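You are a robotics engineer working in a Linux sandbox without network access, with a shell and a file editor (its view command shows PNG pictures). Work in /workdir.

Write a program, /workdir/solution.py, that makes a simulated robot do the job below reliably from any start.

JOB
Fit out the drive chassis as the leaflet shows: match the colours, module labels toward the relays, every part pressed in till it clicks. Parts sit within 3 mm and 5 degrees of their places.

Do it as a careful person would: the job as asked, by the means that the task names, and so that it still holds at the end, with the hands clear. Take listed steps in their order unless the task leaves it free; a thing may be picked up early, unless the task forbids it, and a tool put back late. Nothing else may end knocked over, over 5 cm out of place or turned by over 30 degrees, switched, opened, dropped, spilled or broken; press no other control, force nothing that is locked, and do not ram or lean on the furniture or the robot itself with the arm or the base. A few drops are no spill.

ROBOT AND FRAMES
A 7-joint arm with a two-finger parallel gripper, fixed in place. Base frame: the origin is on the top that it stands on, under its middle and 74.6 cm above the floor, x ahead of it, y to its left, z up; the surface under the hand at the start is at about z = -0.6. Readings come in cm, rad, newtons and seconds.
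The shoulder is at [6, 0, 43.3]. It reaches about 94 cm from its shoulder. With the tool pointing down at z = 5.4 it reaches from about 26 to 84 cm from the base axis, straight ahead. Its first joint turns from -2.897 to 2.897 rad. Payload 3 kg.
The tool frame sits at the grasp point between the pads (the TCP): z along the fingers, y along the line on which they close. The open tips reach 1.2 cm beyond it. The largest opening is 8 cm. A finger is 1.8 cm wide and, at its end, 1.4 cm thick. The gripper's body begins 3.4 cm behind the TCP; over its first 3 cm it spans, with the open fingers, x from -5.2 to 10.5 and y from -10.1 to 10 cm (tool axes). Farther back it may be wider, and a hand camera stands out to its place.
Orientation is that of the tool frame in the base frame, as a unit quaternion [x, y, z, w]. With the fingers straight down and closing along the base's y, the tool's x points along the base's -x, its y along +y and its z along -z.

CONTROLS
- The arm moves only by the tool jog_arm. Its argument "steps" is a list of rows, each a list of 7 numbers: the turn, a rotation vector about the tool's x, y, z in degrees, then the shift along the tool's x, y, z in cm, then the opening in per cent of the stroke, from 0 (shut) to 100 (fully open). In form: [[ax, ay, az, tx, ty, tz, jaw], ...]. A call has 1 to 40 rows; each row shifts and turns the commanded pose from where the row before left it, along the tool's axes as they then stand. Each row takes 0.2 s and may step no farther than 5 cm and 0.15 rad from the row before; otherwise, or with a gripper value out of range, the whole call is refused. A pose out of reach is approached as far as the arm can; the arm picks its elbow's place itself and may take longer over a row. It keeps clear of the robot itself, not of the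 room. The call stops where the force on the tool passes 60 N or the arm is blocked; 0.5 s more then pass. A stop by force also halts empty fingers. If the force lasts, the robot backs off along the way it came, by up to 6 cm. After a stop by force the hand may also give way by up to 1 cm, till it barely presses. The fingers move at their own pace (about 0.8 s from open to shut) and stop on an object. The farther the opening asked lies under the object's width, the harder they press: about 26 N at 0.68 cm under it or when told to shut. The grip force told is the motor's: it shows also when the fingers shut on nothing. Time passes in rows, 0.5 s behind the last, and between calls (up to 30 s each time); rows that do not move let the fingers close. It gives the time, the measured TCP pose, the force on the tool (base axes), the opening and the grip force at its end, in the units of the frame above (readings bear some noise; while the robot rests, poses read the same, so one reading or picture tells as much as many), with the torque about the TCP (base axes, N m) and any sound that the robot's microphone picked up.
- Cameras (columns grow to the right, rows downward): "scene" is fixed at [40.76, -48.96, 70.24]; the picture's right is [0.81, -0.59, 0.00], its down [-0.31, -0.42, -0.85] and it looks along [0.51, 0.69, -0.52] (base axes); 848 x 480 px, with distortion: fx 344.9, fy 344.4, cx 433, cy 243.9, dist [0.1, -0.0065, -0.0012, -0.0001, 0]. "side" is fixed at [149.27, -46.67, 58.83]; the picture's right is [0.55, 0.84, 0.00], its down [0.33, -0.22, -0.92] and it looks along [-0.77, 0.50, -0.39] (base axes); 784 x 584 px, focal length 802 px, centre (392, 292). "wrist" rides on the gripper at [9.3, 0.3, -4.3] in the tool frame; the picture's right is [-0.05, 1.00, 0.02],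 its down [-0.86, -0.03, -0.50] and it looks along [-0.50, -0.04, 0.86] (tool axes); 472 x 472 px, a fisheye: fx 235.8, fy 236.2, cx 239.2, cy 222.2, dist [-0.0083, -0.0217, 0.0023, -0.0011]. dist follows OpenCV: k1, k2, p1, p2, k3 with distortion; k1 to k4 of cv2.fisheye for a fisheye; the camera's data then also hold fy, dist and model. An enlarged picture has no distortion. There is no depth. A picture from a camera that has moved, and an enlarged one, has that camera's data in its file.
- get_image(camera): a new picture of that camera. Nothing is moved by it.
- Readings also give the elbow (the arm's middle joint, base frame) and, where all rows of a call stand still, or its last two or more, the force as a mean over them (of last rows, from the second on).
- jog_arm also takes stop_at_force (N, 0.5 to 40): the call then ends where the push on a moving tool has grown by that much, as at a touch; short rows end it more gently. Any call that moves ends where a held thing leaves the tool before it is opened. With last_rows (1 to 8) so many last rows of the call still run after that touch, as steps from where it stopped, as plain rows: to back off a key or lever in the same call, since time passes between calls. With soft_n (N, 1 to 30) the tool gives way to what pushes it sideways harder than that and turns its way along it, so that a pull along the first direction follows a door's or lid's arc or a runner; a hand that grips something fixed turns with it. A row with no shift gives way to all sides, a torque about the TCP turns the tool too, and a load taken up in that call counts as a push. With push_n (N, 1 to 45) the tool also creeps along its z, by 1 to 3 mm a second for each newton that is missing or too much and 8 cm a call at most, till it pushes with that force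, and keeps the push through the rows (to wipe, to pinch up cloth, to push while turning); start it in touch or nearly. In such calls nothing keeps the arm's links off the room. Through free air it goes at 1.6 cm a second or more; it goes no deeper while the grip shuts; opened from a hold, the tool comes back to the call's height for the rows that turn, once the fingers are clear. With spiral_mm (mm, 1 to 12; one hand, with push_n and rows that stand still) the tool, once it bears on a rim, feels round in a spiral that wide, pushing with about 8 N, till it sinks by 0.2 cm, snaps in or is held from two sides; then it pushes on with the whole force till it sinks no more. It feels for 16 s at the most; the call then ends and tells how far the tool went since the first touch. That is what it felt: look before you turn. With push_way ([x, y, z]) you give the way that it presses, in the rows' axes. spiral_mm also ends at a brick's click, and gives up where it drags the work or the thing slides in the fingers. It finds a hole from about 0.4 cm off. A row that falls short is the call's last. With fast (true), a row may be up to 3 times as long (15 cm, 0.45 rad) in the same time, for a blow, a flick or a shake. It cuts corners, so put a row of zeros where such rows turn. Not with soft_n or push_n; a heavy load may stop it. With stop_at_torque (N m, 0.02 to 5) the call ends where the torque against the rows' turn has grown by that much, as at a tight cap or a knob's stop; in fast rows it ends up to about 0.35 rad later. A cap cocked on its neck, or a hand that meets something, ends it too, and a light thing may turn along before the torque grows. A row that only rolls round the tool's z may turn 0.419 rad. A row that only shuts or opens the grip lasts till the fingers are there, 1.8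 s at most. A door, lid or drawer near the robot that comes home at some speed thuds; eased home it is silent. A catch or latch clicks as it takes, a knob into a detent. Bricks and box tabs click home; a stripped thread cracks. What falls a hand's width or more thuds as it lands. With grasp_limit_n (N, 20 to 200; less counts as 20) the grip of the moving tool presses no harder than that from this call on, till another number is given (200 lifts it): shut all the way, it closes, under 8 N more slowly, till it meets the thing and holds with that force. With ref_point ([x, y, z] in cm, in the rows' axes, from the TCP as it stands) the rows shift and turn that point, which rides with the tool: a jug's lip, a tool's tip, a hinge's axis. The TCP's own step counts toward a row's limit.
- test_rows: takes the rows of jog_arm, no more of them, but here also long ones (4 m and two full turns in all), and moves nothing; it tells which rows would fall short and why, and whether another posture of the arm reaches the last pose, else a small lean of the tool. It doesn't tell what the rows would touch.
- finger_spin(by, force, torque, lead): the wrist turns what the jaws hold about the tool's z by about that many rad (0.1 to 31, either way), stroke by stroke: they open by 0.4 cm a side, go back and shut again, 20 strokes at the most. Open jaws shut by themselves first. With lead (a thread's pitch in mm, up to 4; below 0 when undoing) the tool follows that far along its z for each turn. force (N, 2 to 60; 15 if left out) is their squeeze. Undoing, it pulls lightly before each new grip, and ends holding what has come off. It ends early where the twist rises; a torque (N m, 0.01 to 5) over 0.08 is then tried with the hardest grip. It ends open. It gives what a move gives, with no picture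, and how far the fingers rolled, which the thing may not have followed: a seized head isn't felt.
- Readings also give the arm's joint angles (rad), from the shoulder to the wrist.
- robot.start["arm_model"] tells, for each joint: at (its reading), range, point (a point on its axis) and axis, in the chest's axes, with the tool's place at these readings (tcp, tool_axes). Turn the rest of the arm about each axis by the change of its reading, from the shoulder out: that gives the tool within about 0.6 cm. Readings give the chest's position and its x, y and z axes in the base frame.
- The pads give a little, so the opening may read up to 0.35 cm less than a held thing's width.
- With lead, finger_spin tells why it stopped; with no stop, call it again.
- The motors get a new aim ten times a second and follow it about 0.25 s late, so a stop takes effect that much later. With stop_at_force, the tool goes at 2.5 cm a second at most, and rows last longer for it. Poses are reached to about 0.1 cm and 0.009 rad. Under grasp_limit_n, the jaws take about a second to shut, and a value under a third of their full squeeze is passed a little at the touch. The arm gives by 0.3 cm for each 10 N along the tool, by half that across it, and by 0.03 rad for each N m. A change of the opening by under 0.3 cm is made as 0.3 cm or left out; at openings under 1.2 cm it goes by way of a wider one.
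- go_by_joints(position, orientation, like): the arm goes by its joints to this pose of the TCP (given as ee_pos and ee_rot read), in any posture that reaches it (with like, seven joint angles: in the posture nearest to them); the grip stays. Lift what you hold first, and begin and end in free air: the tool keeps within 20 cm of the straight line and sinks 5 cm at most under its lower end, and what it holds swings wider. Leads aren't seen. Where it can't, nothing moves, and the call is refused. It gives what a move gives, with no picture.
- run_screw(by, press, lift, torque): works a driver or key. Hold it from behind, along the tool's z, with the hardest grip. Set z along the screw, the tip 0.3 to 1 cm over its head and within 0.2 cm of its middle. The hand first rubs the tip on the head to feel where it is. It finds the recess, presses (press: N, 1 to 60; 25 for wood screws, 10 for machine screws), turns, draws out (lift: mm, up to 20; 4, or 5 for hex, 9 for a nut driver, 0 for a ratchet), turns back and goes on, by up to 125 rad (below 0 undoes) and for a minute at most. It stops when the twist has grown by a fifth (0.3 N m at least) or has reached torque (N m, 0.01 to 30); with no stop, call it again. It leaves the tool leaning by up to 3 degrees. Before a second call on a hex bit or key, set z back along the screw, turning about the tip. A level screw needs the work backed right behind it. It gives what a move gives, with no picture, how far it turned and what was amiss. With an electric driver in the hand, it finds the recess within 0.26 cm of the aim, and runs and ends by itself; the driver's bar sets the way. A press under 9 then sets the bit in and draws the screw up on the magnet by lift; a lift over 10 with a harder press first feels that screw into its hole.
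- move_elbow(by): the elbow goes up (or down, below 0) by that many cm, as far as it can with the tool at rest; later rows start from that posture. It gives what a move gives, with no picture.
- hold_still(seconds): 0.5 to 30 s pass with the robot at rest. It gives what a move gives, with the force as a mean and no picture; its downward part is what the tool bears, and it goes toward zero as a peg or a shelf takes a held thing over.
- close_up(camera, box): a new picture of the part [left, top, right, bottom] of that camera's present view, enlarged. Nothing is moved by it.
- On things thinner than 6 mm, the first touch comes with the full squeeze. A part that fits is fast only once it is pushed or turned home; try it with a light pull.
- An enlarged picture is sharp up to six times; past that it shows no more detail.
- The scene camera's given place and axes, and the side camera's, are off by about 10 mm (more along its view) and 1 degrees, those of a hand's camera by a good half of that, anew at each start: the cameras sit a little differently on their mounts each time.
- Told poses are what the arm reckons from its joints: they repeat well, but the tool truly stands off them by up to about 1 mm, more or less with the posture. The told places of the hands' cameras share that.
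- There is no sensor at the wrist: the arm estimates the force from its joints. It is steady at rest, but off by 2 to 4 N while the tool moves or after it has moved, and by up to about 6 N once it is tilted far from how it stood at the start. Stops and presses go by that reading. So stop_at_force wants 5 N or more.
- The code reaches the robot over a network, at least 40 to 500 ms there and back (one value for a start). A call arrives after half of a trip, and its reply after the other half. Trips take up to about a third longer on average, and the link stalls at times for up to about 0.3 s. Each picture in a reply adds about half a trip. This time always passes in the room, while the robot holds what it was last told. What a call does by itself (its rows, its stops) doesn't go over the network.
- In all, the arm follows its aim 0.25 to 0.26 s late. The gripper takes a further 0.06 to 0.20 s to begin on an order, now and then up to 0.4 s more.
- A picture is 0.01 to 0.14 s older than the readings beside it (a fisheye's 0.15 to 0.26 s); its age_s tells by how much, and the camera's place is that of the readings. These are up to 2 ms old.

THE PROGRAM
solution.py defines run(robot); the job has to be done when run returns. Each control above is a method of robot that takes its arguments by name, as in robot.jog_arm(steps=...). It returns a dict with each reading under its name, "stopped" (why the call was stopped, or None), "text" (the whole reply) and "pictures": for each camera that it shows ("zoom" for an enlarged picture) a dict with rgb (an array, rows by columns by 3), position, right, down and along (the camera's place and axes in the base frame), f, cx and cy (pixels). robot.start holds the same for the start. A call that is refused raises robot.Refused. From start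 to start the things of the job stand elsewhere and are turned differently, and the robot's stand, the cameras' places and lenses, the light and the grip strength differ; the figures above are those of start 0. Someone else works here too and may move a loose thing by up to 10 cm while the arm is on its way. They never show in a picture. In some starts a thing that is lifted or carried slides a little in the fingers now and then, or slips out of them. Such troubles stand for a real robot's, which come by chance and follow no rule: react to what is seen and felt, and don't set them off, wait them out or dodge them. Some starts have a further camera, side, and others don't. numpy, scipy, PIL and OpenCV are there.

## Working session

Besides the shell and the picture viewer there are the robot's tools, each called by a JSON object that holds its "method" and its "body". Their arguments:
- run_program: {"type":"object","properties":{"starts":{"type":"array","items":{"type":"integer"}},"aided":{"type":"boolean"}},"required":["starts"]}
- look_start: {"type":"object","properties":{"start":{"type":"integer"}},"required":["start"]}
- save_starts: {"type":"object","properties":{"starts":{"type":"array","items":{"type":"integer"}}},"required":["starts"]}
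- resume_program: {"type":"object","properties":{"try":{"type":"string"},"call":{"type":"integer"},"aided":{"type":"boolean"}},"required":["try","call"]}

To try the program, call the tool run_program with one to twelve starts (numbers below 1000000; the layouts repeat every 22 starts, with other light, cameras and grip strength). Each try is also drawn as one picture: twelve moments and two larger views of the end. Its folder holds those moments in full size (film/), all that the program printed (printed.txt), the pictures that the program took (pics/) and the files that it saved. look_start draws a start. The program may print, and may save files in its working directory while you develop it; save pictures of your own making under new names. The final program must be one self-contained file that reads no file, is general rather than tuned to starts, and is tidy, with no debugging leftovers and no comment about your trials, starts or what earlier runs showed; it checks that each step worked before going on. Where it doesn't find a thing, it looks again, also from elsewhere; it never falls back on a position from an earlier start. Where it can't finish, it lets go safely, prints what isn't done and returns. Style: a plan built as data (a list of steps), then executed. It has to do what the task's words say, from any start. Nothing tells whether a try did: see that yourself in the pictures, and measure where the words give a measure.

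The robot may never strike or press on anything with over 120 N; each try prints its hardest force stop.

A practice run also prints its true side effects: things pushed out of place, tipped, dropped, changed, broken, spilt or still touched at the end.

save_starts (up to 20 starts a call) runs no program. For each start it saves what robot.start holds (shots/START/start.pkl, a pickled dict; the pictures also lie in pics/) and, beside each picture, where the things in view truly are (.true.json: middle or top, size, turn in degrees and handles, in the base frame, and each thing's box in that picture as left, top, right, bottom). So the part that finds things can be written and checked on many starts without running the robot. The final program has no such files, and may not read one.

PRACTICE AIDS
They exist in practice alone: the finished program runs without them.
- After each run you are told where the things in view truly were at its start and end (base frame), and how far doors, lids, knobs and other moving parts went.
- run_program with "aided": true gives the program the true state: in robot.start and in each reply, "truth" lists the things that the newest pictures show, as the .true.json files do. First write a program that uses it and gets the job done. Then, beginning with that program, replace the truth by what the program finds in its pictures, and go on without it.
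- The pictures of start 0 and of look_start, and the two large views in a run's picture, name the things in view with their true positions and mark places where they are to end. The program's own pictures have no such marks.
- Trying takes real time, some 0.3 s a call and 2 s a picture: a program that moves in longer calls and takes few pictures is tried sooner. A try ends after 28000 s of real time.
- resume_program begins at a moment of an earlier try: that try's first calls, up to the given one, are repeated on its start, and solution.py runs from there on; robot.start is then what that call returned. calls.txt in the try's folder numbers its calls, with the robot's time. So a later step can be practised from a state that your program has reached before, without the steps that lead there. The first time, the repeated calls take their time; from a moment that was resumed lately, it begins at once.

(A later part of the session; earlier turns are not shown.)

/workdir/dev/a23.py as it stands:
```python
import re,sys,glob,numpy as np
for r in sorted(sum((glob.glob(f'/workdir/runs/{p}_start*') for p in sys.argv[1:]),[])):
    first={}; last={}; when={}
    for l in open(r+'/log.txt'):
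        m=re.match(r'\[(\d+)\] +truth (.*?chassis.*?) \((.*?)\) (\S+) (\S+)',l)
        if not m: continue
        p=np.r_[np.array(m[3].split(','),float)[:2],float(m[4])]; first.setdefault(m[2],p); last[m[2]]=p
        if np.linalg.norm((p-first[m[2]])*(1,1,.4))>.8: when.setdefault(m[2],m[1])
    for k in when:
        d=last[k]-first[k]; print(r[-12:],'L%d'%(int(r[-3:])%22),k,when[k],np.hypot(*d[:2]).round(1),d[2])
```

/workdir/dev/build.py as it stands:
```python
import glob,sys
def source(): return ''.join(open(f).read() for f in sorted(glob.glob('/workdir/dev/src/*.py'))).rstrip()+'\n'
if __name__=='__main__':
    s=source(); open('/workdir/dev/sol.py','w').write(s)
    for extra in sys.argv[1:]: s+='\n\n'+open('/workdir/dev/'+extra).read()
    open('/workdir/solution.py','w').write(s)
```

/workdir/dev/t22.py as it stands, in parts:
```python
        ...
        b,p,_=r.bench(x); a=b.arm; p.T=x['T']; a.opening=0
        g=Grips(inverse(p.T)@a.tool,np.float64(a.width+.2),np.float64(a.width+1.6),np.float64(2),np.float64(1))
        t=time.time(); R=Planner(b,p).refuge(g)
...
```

{"method": "run_program", "body": {"starts": [239,217,194,203,204,214], "aided": true}}

```text
start 239: the program ran to its end; ended at 1247 s after 817 calls; force stops 0; side effects: none; picture: runs/027_start239/film.png
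truly, at the start (base frame, cm): drive chassis middle [52.5, 30.8, 1.9], turned -127.0 degrees; white power module middle [80.3, 43.1, 3.2], turned -119.0 degrees; orange drive module middle [70.8, 44.2, 3.8], turned -120.0 degrees; yellow drive module middle [47.7, 50.8, 1.0], turned -36.0 degrees; teal drive module middle [60.4, 50.1, 3.8], turned -120.0 degrees; white terminal plug middle [24.0, 15.2, 0.5], turned -35.0 degrees; orange terminal plug middle [33.8, 25.0, 0.5], turned -154.0 degrees; yellow terminal plug middle [35.9, 10.5, 2.2], turned -112.0 degrees; teal terminal plug middle [30.3, 28.3, 0.5], turned 173.0 degrees; plug-in relay middle [45.3, 19.3, 0.8], turned -29.0 degrees; plug-in relay middle [33.6, 5.1, 2.9], turned 67.0 degrees; plug-in relay middle [47.2, -4.6, 0.8], turned 51.0 degrees; red flat fuse middle [43.2, -6.9, 0.2], turned 73.0 degrees; blue flat fuse middle [38.1, -5.1, 0.2], turned -113.0 degrees; clock battery middle [41.2, 2.9, 3.3], turned -19.0 degrees; drive chassis leaflet middle [70.0, 10.1, 13.0], turned -127.0 degrees
truly, at the end (base frame, cm): drive chassis middle [52.5, 30.8, 1.9], turned -127.0 degrees; white power module middle [60.2, 35.2, 4.4], turned -127.0 degrees; orange drive module middle [56.9, 30.8, 4.4], turned -127.0 degrees; yellow drive module middle [53.6, 26.5, 4.4], turned -127.0 degrees; teal drive module middle [50.3, 22.1, 4.4], turned -127.0 degrees; white terminal plug middle [24.0, 15.2, 0.5], turned -35.0 degrees; orange terminal plug middle [33.8, 25.0, 0.5], turned -154.0 degrees; yellow terminal plug middle [35.9, 10.5, 2.2], turned -112.0 degrees; teal terminal plug middle [30.3, 28.3, 0.5], turned 173.0 degrees; plug-in relay middle [30.0, 47.6, 0.8], turned 59.0 degrees; plug-in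 relay middle [33.6, 5.1, 2.9], turned 67.0 degrees; plug-in relay middle [47.2, -4.6, 0.8], turned 51.0 degrees; red flat fuse middle [43.2, -6.9, 0.2], turned 73.0 degrees; blue flat fuse middle [38.1, -5.1, 0.2], turned -113.0 degrees; clock battery middle [41.2, 2.9, 3.3], turned -19.0 degrees; drive chassis leaflet middle [70.0, 10.1, 13.0], turned -127.0 degrees
817 1103 ++++---------- 317:n't where it was 735: is out of reach 752:n't where it was

start 217: the program ran to its end; ended at 1333 s after 757 calls; force stops 0; side effects: none; picture: runs/027_start217/film.png
truly, at the start (base frame, cm): drive chassis middle [52.5, 30.8, 1.9], turned -127.0 degrees; white power module middle [80.3, 43.0, 3.2], turned -119.0 degrees; orange drive module middle [70.8, 44.2, 3.8], turned -120.0 degrees; yellow drive module middle [48.6, 52.4, 1.0], turned -31.0 degrees; teal drive module middle [60.4, 50.1, 3.8], turned -120.0 degrees; white terminal plug middle [24.0, 15.1, 0.5], turned -35.0 degrees; orange terminal plug middle [33.8, 25.0, 0.5], turned -154.0 degrees; yellow terminal plug middle [35.9, 10.5, 2.2], turned -116.0 degrees; teal terminal plug middle [30.3, 28.2, 0.5], turned 173.0 degrees; plug-in relay middle [45.3, 19.3, 0.8], turned -29.0 degrees; plug-in relay middle [33.6, 5.1, 2.9], turned 67.0 degrees; plug-in relay middle [47.2, -4.6, 0.8], turned 51.0 degrees; red flat fuse middle [43.2, -6.9, 0.2], turned 73.0 degrees; blue flat fuse middle [38.1, -5.1, 0.2], turned -113.0 degrees; clock battery middle [41.2, 2.9, 3.3], turned -19.0 degrees; chassis plug board middle [37.2, 9.9, 0.7], turned -113.0 degrees
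truly, at the end (base frame, cm): drive chassis middle [52.5, 30.8, 1.9], turned -127.0 degrees; white power module middle [60.2, 35.1, 4.4], turned -127.0 degrees; orange drive module middle [56.9, 30.8, 4.4], turned -127.0 degrees; yellow drive module middle [53.6, 26.5, 4.4], turned -127.0 degrees; teal drive module middle [50.3, 22.1, 4.4], turned -127.0 degrees; white terminal plug middle [24.0, 15.1, 0.5], turned -35.0 degrees; orange terminal plug middle [33.8, 25.0, 0.5], turned -154.0 degrees; yellow terminal plug middle [35.9, 10.5, 2.2], turned -116.0 degrees; teal terminal plug middle [30.3, 28.2, 0.5], turned 173.0 degrees; plug-in relay middle [30.0, 47.6, 0.8], turned 60.0 degrees; plug-in relay middle [33.6, 5.1, 2.9], turned 67.0 degrees; plug-in relay middle [47.2, -4.6, 0.8], turned 51.0 degrees; red flat fuse middle [43.2, -6.9, 0.2], turned 73.0 degrees; blue flat fuse middle [38.1, -5.1, 0.2], turned -113.0 degrees; clock battery middle [41.2, 2.9, 3.3], turned -19.0 degrees; drive chassis leaflet middle [70.0, 10.1, 13.0], turned -127.0 degrees
truly, parts that move: returns mailer tuck flap turns from 90 (shut) to 0 (open) degrees: -0 at the start, -0 to -0 on the way, -0 at the end
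757 1103 ++++---------- 334:n't where it was 718: is out of reach

start 194: the program ran to its end; ended at 334 s after 231 calls; force stops 0; side effects: none; picture: runs/027_start194/film.png
truly, at the start (base frame, cm): drive chassis middle [45.7, 37.4, 1.8], turned -138.0 degrees; white power module middle [40.5, 7.7, 1.3], turned 33.0 degrees; orange drive module middle [56.9, 24.7, 0.8], turned -61.0 degrees; yellow drive module middle [66.2, 9.8, 3.7], turned 120.0 degrees; teal drive module middle [46.4, 19.2, 0.8], turned 104.0 degrees; white terminal plug middle [40.5, 64.7, 0.3], turned -23.0 degrees; orange terminal plug middle [45.0, 56.7, 0.3], turned -13.0 degrees; yellow terminal plug middle [23.8, 59.4, 2.0], turned 135.0 degrees; teal terminal plug middle [31.5, 72.5, 0.3], turned -137.0 degrees; plug-in relay middle [28.3, 55.5, 2.8], turned -41.0 degrees; plug-in relay middle [19.4, 63.4, 2.8], turned -41.0 degrees; plug-in relay middle [22.8, 49.2, 2.8], turned -41.0 degrees; red flat fuse middle [11.3, 67.6, 0.0], turned 118.0 degrees; blue flat fuse middle [28.4, 44.4, 0.0], turned 35.0 degrees; clock battery middle [11.7, 58.6, 3.2], turned -13.0 degrees; chassis module board middle [58.8, 10.4, 0.5], turned 120.0 degrees
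truly, at the end (base frame, cm): drive chassis middle [45.7, 37.4, 1.8], turned -138.0 degrees; white power module middle [38.0, 4.6, 1.1], turned 28.0 degrees; orange drive module middle [56.9, 24.7, 0.8], turned -61.0 degrees; yellow drive module middle [65.9, 9.7, 3.7], turned 122.0 degrees; teal drive module middle [46.4, 19.2, 0.8], turned 104.0 degrees; white terminal plug middle [40.5, 64.7, 0.3], turned -23.0 degrees; orange terminal plug middle [45.0, 56.7, 0.3], turned -13.0 degrees; yellow terminal plug middle [23.8, 59.4, 2.0], turned 135.0 degrees; teal terminal plug middle [31.5, 72.5, 0.3], turned -137.0 degrees; plug-in relay middle [28.3, 55.5, 2.8], turned -41.0 degrees; plug-in relay middle [19.4, 63.4, 2.8], turned -41.0 degrees; plug-in relay middle [22.8, 49.2, 2.8], turned -41.0 degrees; red flat fuse middle [11.3, 67.6, 0.0], turned 118.0 degrees; blue flat fuse middle [28.4, 44.4, 0.0], turned 35.0 degrees; clock battery middle [11.7, 58.6, 3.2], turned -13.0 degrees
231 259 -------------- 194: is out of reach

start 203: the program ran to its end; ended at 357 s after 229 calls; force stops 0; side effects: none; picture: runs/027_start203/film.png
truly, at the start (base frame, cm): drive chassis middle [57.1, 26.4, 1.7], turned 22.0 degrees; white power module middle [37.6, -10.1, 0.7], turned 16.0 degrees; orange drive module middle [73.7, 8.3, 0.7], turned 96.0 degrees; yellow drive module middle [63.8, -4.1, 3.6], turned 102.0 degrees; teal drive module middle [49.4, -18.4, 0.7], turned -158.0 degrees; white terminal plug middle [60.0, 59.8, 0.2], turned -136.0 degrees; orange terminal plug middle [63.5, 52.2, 0.2], turned 71.0 degrees; yellow terminal plug middle [48.7, 47.4, 1.9], turned -78.0 degrees; teal terminal plug middle [66.0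, 47.5, 0.7], turned 36.0 degrees; plug-in relay middle [49.9, 41.5, 2.7], turned -73.0 degrees; plug-in relay middle [47.5, 53.2, 2.7], turned -78.0 degrees; plug-in relay middle [41.7, 39.8, 2.7], turned -78.0 degrees; red flat fuse middle [30.4, 44.8, -0.1], turned 133.0 degrees; blue flat fuse middle [40.7, 44.7, 2.0], turned -78.0 degrees; clock battery middle [39.7, 50.7, 3.0], turned 23.0 degrees; chassis plug board middle [47.3, 47.1, 0.4], turned 102.0 degrees
truly, at the end (base frame, cm): drive chassis middle [57.1, 26.4, 1.7], turned 22.0 degrees; white power module middle [37.6, -10.1, 0.7], turned 16.0 degrees; orange drive module middle [73.7, 8.3, 0.7], turned 96.0 degrees; yellow drive module middle [63.6, -4.8, 3.6], turned 102.0 degrees; teal drive module middle [49.3, -21.8, 0.7], turned -159.0 degrees; white terminal plug middle [60.0, 59.8, 0.2], turned -136.0 degrees; orange terminal plug middle [63.5, 52.2, 0.2], turned 71.0 degrees; yellow terminal plug middle [48.7, 47.4, 1.9], turned -78.0 degrees; teal terminal plug middle [66.0, 47.5, 0.7], turned 36.0 degrees; plug-in relay middle [49.9, 41.5, 2.7], turned -73.0 degrees; plug-in relay middle [47.5, 53.2, 2.7], turned -78.0 degrees; plug-in relay middle [41.7, 39.8, 2.7], turned -78.0 degrees; red flat fuse middle [30.4, 44.8, -0.1], turned 133.0 degrees; blue flat fuse middle [40.7, 44.7, 2.0], turned -78.0 degrees; clock battery middle [39.7, 50.7, 3.0], turned 23.0 degrees; chassis module board middle [56.7, -2.0, 0.4], turned 102.0 degrees
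229 289 --------------

start 204: the program ran to its end; ended at 322 s after 214 calls; force stops 0; side effects: none; picture: runs/027_start204/film.png
truly, at the start (base frame, cm): drive chassis middle [48.5, 33.2, 2.2], turned 116.0 degrees; white power module middle [57.0, 0.5, 4.0], turned 138.0 degrees; orange drive module middle [67.7, 21.7, 1.2], turned -52.0 degrees; yellow drive module middle [66.2, -3.0, 1.2], turned -67.0 degrees; teal drive module middle [48.4, -6.1, 1.2], turned -139.0 degrees; white terminal plug middle [40.5, 56.1, 2.4], turned 124.0 degrees; orange terminal plug middle [29.4, 63.3, 0.8], turned -163.0 degrees; yellow terminal plug middle [34.2, 52.5, 2.4], turned -60.0 degrees; teal terminal plug middle [50.4, 56.2, 0.8], turned -144.0 degrees; plug-in relay middle [37.1, 47.5, 3.2], turned 115.0 degrees; plug-in relay middle [31.3, 57.5, 3.2], turned -60.0 degrees; plug-in relay middle [23.4, 39.6, 1.0], turned -57.0 degrees; red flat fuse middle [13.5, 57.5, 0.5], turned -46.0 degrees; blue flat fuse middle [18.2, 47.9, 0.5], turned -145.0 degrees; clock battery middle [21.1, 54.1, 3.5], turned -75.0 degrees; chassis module board middle [57.9, 7.6, 0.9], turned 138.0 degrees
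truly, at the end (base frame, cm): drive chassis middle [48.5, 33.2, 2.2], turned 116.0 degrees; white power module middle [59.2, -3.3, 4.0], turned 135.0 degrees; orange drive module middle [67.7, 21.7, 1.2], turned -52.0 degrees; yellow drive module middle [69.0, -6.0, 1.2], turned -61.0 degrees; teal drive module middle [48.3, -6.1, 1.2], turned -131.0 degrees; white terminal plug middle [40.5, 56.1, 2.4], turned 124.0 degrees; orange terminal plug middle [29.4, 63.3, 0.8], turned -163.0 degrees; yellow terminal plug middle [34.2, 52.5, 2.4], turned -60.0 degrees; teal terminal plug middle [50.4, 56.2, 0.8], turned -144.0 degrees; plug-in relay middle [37.1, 47.5, 3.2], turned 115.0 degrees; plug-in relay middle [31.3, 57.5, 3.2], turned -60.0 degrees; plug-in relay middle [23.4, 39.6, 1.0], turned -57.0 degrees; red flat fuse middle [13.5, 57.5, 0.5], turned -46.0 degrees; blue flat fuse middle [18.2, 47.9, 0.5], turned -145.0 degrees; clock battery middle [21.1, 54.1, 3.5], turned -75.0 degrees
214 285 -------------- 194: is out of reach 194: is out of reach 211: is out of reach 211: is out of reach

start 214: the program ran to its end; ended at 363 s after 237 calls; force stops 0; side effects: none; picture: runs/027_start214/film.png
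truly, at the start (base frame, cm): drive chassis middle [43.5, 38.7, 1.3], turned -133.0 degrees; white power module middle [50.0, 16.8, 3.2], turned 133.0 degrees; orange drive module middle [71.3, 12.7, 0.4], turned -22.0 degrees; yellow drive module middle [67.2, 34.4, 0.4], turned 158.0 degrees; teal drive module middle [55.5, 10.9, 3.2], turned 133.0 degrees; white terminal plug middle [31.9, 71.1, -0.1], turned -134.0 degrees; orange terminal plug middle [41.9, 63.2, -0.1], turned -104.0 degrees; yellow terminal plug middle [26.2, 56.9, 1.6], turned -50.0 degrees; teal terminal plug middle [43.4, 58.9, -0.1], turned 123.0 degrees; plug-in relay middle [30.0, 52.5, 2.3], turned -55.0 degrees; plug-in relay middle [22.5, 61.3, 2.3], turned -50.0 degrees; plug-in relay middle [9.7, 57.8, 0.2], turned -141.0 degrees; red flat fuse middle [15.2, 45.3, -0.4], turned 134.0 degrees; blue flat fuse middle [27.5, 43.2, -0.4], turned 40.0 degrees; clock battery middle [17.7, 56.0, 2.7], turned 102.0 degrees; chassis plug board middle [25.1, 55.9, 0.1], turned 130.0 degrees
truly, at the end (base frame, cm): drive chassis middle [43.5, 38.7, 1.3], turned -133.0 degrees; white power module middle [49.8, 17.0, 3.2], turned 131.0 degrees; orange drive module middle [73.4, 8.5, 0.4], turned -47.0 degrees; yellow drive module middle [67.2, 34.4, 0.4], turned 158.0 degrees; teal drive module middle [55.1, 10.9, 3.2], turned 131.0 degrees; white terminal plug middle [31.9, 71.1, -0.1], turned -134.0 degrees; orange terminal plug middle [41.9, 63.2, -0.1], turned -104.0 degrees; yellow terminal plug middle [26.2, 56.9, 1.6], turned -50.0 degrees; teal terminal plug middle [43.4, 58.9, -0.1], turned 123.0 degrees; plug-in relay middle [30.0, 52.5, 2.3], turned -55.0 degrees; plug-in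 relay middle [22.5, 61.3, 2.3], turned -50.0 degrees; plug-in relay middle [9.7, 57.8, 0.2], turned -141.0 degrees; red flat fuse middle [15.2, 45.3, -0.4], turned 134.0 degrees; blue flat fuse middle [27.5, 43.2, -0.4], turned 40.0 degrees; clock battery middle [17.7, 56.0, 2.7], turned 102.0 degrees
237 297 --------------
```

```bash
cd /workdir/dev && grep -H -E 'TRAY|SETBACK' /workdir/runs/027*/log.txt | sed 's/np.float64//g' | cut -c24-140; python3 a23.py 027; W=130 ./lg 027_start239 716 760 'sight|refit' | grep -E 'jog|TRAY|board' 
```

```text
194/log.txt:[194] TRAY FIRST [0. 0. 0.]
194/log.txt:[194] TRAY THEN [0. 0. 0.]
194/log.txt:[194] FORCED TRAY module tray [-4.76  2.75  0.  ]
194/log.txt:[194] SETBACK the module tray is out of reach
194/log.txt:[194] FORCED TRAY module tray [-2.75 -4.76  0.  ]
194/log.txt:[211] TRAY OFF [-2.66 -4.05  0.02] ((4.841289928843157), (3.0556941131007824))
194/log.txt:[228] TRAY BACK [-0.3  -0.57  0.04] ((0.6414544493947171), (2.611012879469448))
203/log.txt:[191] TRAY FIRST [0. 0. 0.]
203/log.txt:[191] TRAY THEN [0. 0. 0.]
203/log.txt:[191] FORCED TRAY module tray [-0.  -5.5  0. ]
203/log.txt:[209] TRAY OFF [-0.07 -5.3   0.04] ((5.303384263335856), (0.9512250215434631))
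203/log.txt:[226] TRAY BACK [-0.19 -0.75  0.02] ((0.7703328746400074), (0.4806973224638954))
204/log.txt:[194] TRAY FIRST [0. 0. 0.]
204/log.txt:[194] TRAY THEN [0. 0. 0.]
204/log.txt:[194] FORCED TRAY module tray [-2.75 -4.76  0.  ]
204/log.txt:[194] SETBACK the module tray is out of reach
204/log.txt:[194] FORCED TRAY module tray [-0.  -5.5  0. ]
204/log.txt:[194] SETBACK the module tray is out of reach
204/log.txt:[194] FORCED TRAY module tray [ 2.75 -4.76  0.  ]
204/log.txt:[211] TRAY OFF [ 2.74 -3.99  0.04] ((4.839741039674589), (3.2088858354857845))
204/log.txt:[211] SETBACK the module tray is out of reach
204/log.txt:[211] SETBACK the module tray is out of reach
204/log.txt:[211] TRAY BACK [ 2.74 -3.99  0.04] ((4.839741039674589), (3.2088858354857845))
214/log.txt:[198] TRAY FIRST [0. 0. 0.]
214/log.txt:[198] TRAY THEN [0. 0. 0.]
214/log.txt:[198] FORCED TRAY module tray [ 2.75 -4.76  0.  ]
214/log.txt:[217] TRAY OFF [ 2.35 -4.63  0.01] ((5.197062909109512), (2.4665667432127827))
214/log.txt:[234] TRAY BACK [-0.13 -0.07  0.02] ((0.1499827249277236), (1.8858275103831124))
217/log.txt:[334] SETBACK the module tray isn't where it was
217/log.txt:[701] TRAY FIRST [-7.69  2.28  0.04]
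217/log.txt:[718] TRAY THEN [-0.55 -0.35  0.05]
217/log.txt:[718] FORCED TRAY module tray [-4.76  2.75  0.  ]
217/log.txt:[718] SETBACK the module tray is out of reach
217/log.txt:[718] FORCED TRAY module tray [-2.75  4.76  0.  ]
217/log.txt:[735] TRAY OFF [-2.74  3.82 -0.01] ((4.7055615043802765), (0.3196300031490958))
217/log.txt:[752] TRAY BACK [-0.21  0.12  0.05] ((0.5744726368671529), (2.139469528497041))
239/log.txt:[317] SETBACK the module tray isn't where it was
239/log.txt:[717] TRAY FIRST [-6.34  1.88  0.01]
239/log.txt:[735] TRAY THEN [-0.24 -0.23  0.01]
239/log.txt:[735] FORCED TRAY module tray [-4.76  2.75  0.  ]
239/log.txt:[735] SETBACK the module tray is out of reach
239/log.txt:[735] FORCED TRAY module tray [-2.75  4.76  0.  ]
239/log.txt:[752] SETBACK the module tray isn't where it was
239/log.txt:[796] TRAY OFF [-2.92  3.88  0.  ] ((4.856178009193371), (0.16135909238085744))
239/log.txt:[813] TRAY BACK [ 0.02 -0.05  0.01] ((0.32196519104876115), (1.7603067189775445))
027_start194 L18 chassis module board 199 0.7 2.0
027_start203 L5 chassis module board 197 0.7 0.0
027_start204 L6 chassis module board 199 4.8 -3.0
027_start214 L16 chassis module board 205 0.1 -2.0
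027_start217 L19 chassis module board 309 0.2 -9.0
027_start239 L19 chassis module board 296 0.1 -10.0
[716] . jog 3 [50.77 21.62 10.76] F [1. 0. 0.] w 3.73 0 
[717] TRAY FIRST [-6.34 1.88 0.01]
[718] . jog 1 [50.79 21.61 10.73] F [1. 0. 1.] w 0.07 0 
[722] . jog 32 8 [45.05 57.29 1.55] F [1. 0. 1.] w 0.07 0 
[723] truth chassis module board (67.4, 50.4, 0.7) -128.0 0
[723] . jog 28 20 [52.91 55.05 1.55] F [-1. 1. 0.] w 0.07 0 
[724] . jog 4 [51.98 55.38 1.57] F [ 3. 2. -0.] w 0.07 0 
[725] . jog 5 [51.95 55.32 3.6 ] F [ 1. -0. 2.] w 0.07 0 
[726] . jog 7 [51.98 55.35 11.02] F [1. 2. 0.] w 0.07 0 
[735] TRAY THEN [-0.24 -0.23 0.01]
[735] FORCED TRAY module tray [-4.76 2.75 0. ]
[735] FORCED TRAY module tray [-2.75 4.76 0. ]
[736] . jog 1 [60.16 56.29 17.02] F [ 2. -0. 1.] w 0.07 0 
[739] . jog 32 8 [75.66 36.12 1.69] F [ 0. -0. 2.] w 0.07 0 
[740] truth chassis module board (64.4, 54.4, 0.7) -128.0 0
[740] . jog 24 20 [72.22 42.35 1.82] F [ 2. -3. 5.] w 0.07 0 
[741] . jog 4 [72.69 41.43 1.77] F [1. 1. 0.] w 0.07 0 
[742] . jog 5 [72.71 41.44 3.75] F [1. 0. 0.] w 0.07 0 
[743] . jog 7 [72.68 41.44 11.32] F [1. 2. 1.] w 0.07 0 
```

```bash
cd /workdir/dev && export OMP_NUM_THREADS=1 OPENBLAS_NUM_THREADS=1 && python3 build.py && python3 lint.py | head -3 && rm -rf src_028 && cp -r src src_028 && cp ../solution.py final_028.py && wc ../solution.py && head -30 ../solution.py && grep -n -i -E "truth|pickle|open\(|debug|trial|start [0-9]|imwrite|TODO" ../solution.py; grep -n "#" ../solution.py | cut -c1-170
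```

```text
once: ['__add__', 'run']
undefined set()
src/10_geometry.py []
  2443  14868 124422 ../solution.py
"""Fits out the drive chassis: modules, terminal plugs, relays, fuses and the clock battery.

Everything is found with the wrist camera, by fitting box models to the edges in its pictures.
Lengths are in cm, poses are 4 x 4 matrices in the base frame.
"""
import itertools
import re
from dataclasses import dataclass, replace
from functools import cache, partial

import cv2
import numpy as np
from scipy.optimize import least_squares
from scipy.sparse import csr_matrix
from scipy.spatial.transform import Rotation

X, Y, Z = np.eye(3)
DEG = np.pi / 180


# ---------------------------------------------------------------- geometry

def unit(v):
    return v / (np.linalg.norm(v, axis=-1, keepdims=True) + 1e-12)


def dot(a, b):
    return np.einsum("...i,...i->...", a, b)


21:# ---------------------------------------------------------------- geometry
245:# ---------------------------------------------------------------- the things of the job
373:# ---------------------------------------------------------------- pictures and edge fitting
522:# ---------------------------------------------------------------- the arm
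818:# ---------------------------------------------------------------- finding the chassis, the trays and the leaflet
1000:# ---------------------------------------------------------------- finding the parts
1142:# ---------------------------------------------------------------- what is known of the bench
1144:# Stations to look from: the camera's bearing and distance from the shoulder, and the hand's yaw and pitch.
1539:# ---------------------------------------------------------------- choosing grips and places
1953:# ---------------------------------------------------------------- taking, putting and pressing
2322:# ---------------------------------------------------------------- the job
2327:TROUBLES = (Setback, ValueError, IndexError)  # the last two come of measurements that are empty or degenerate
```

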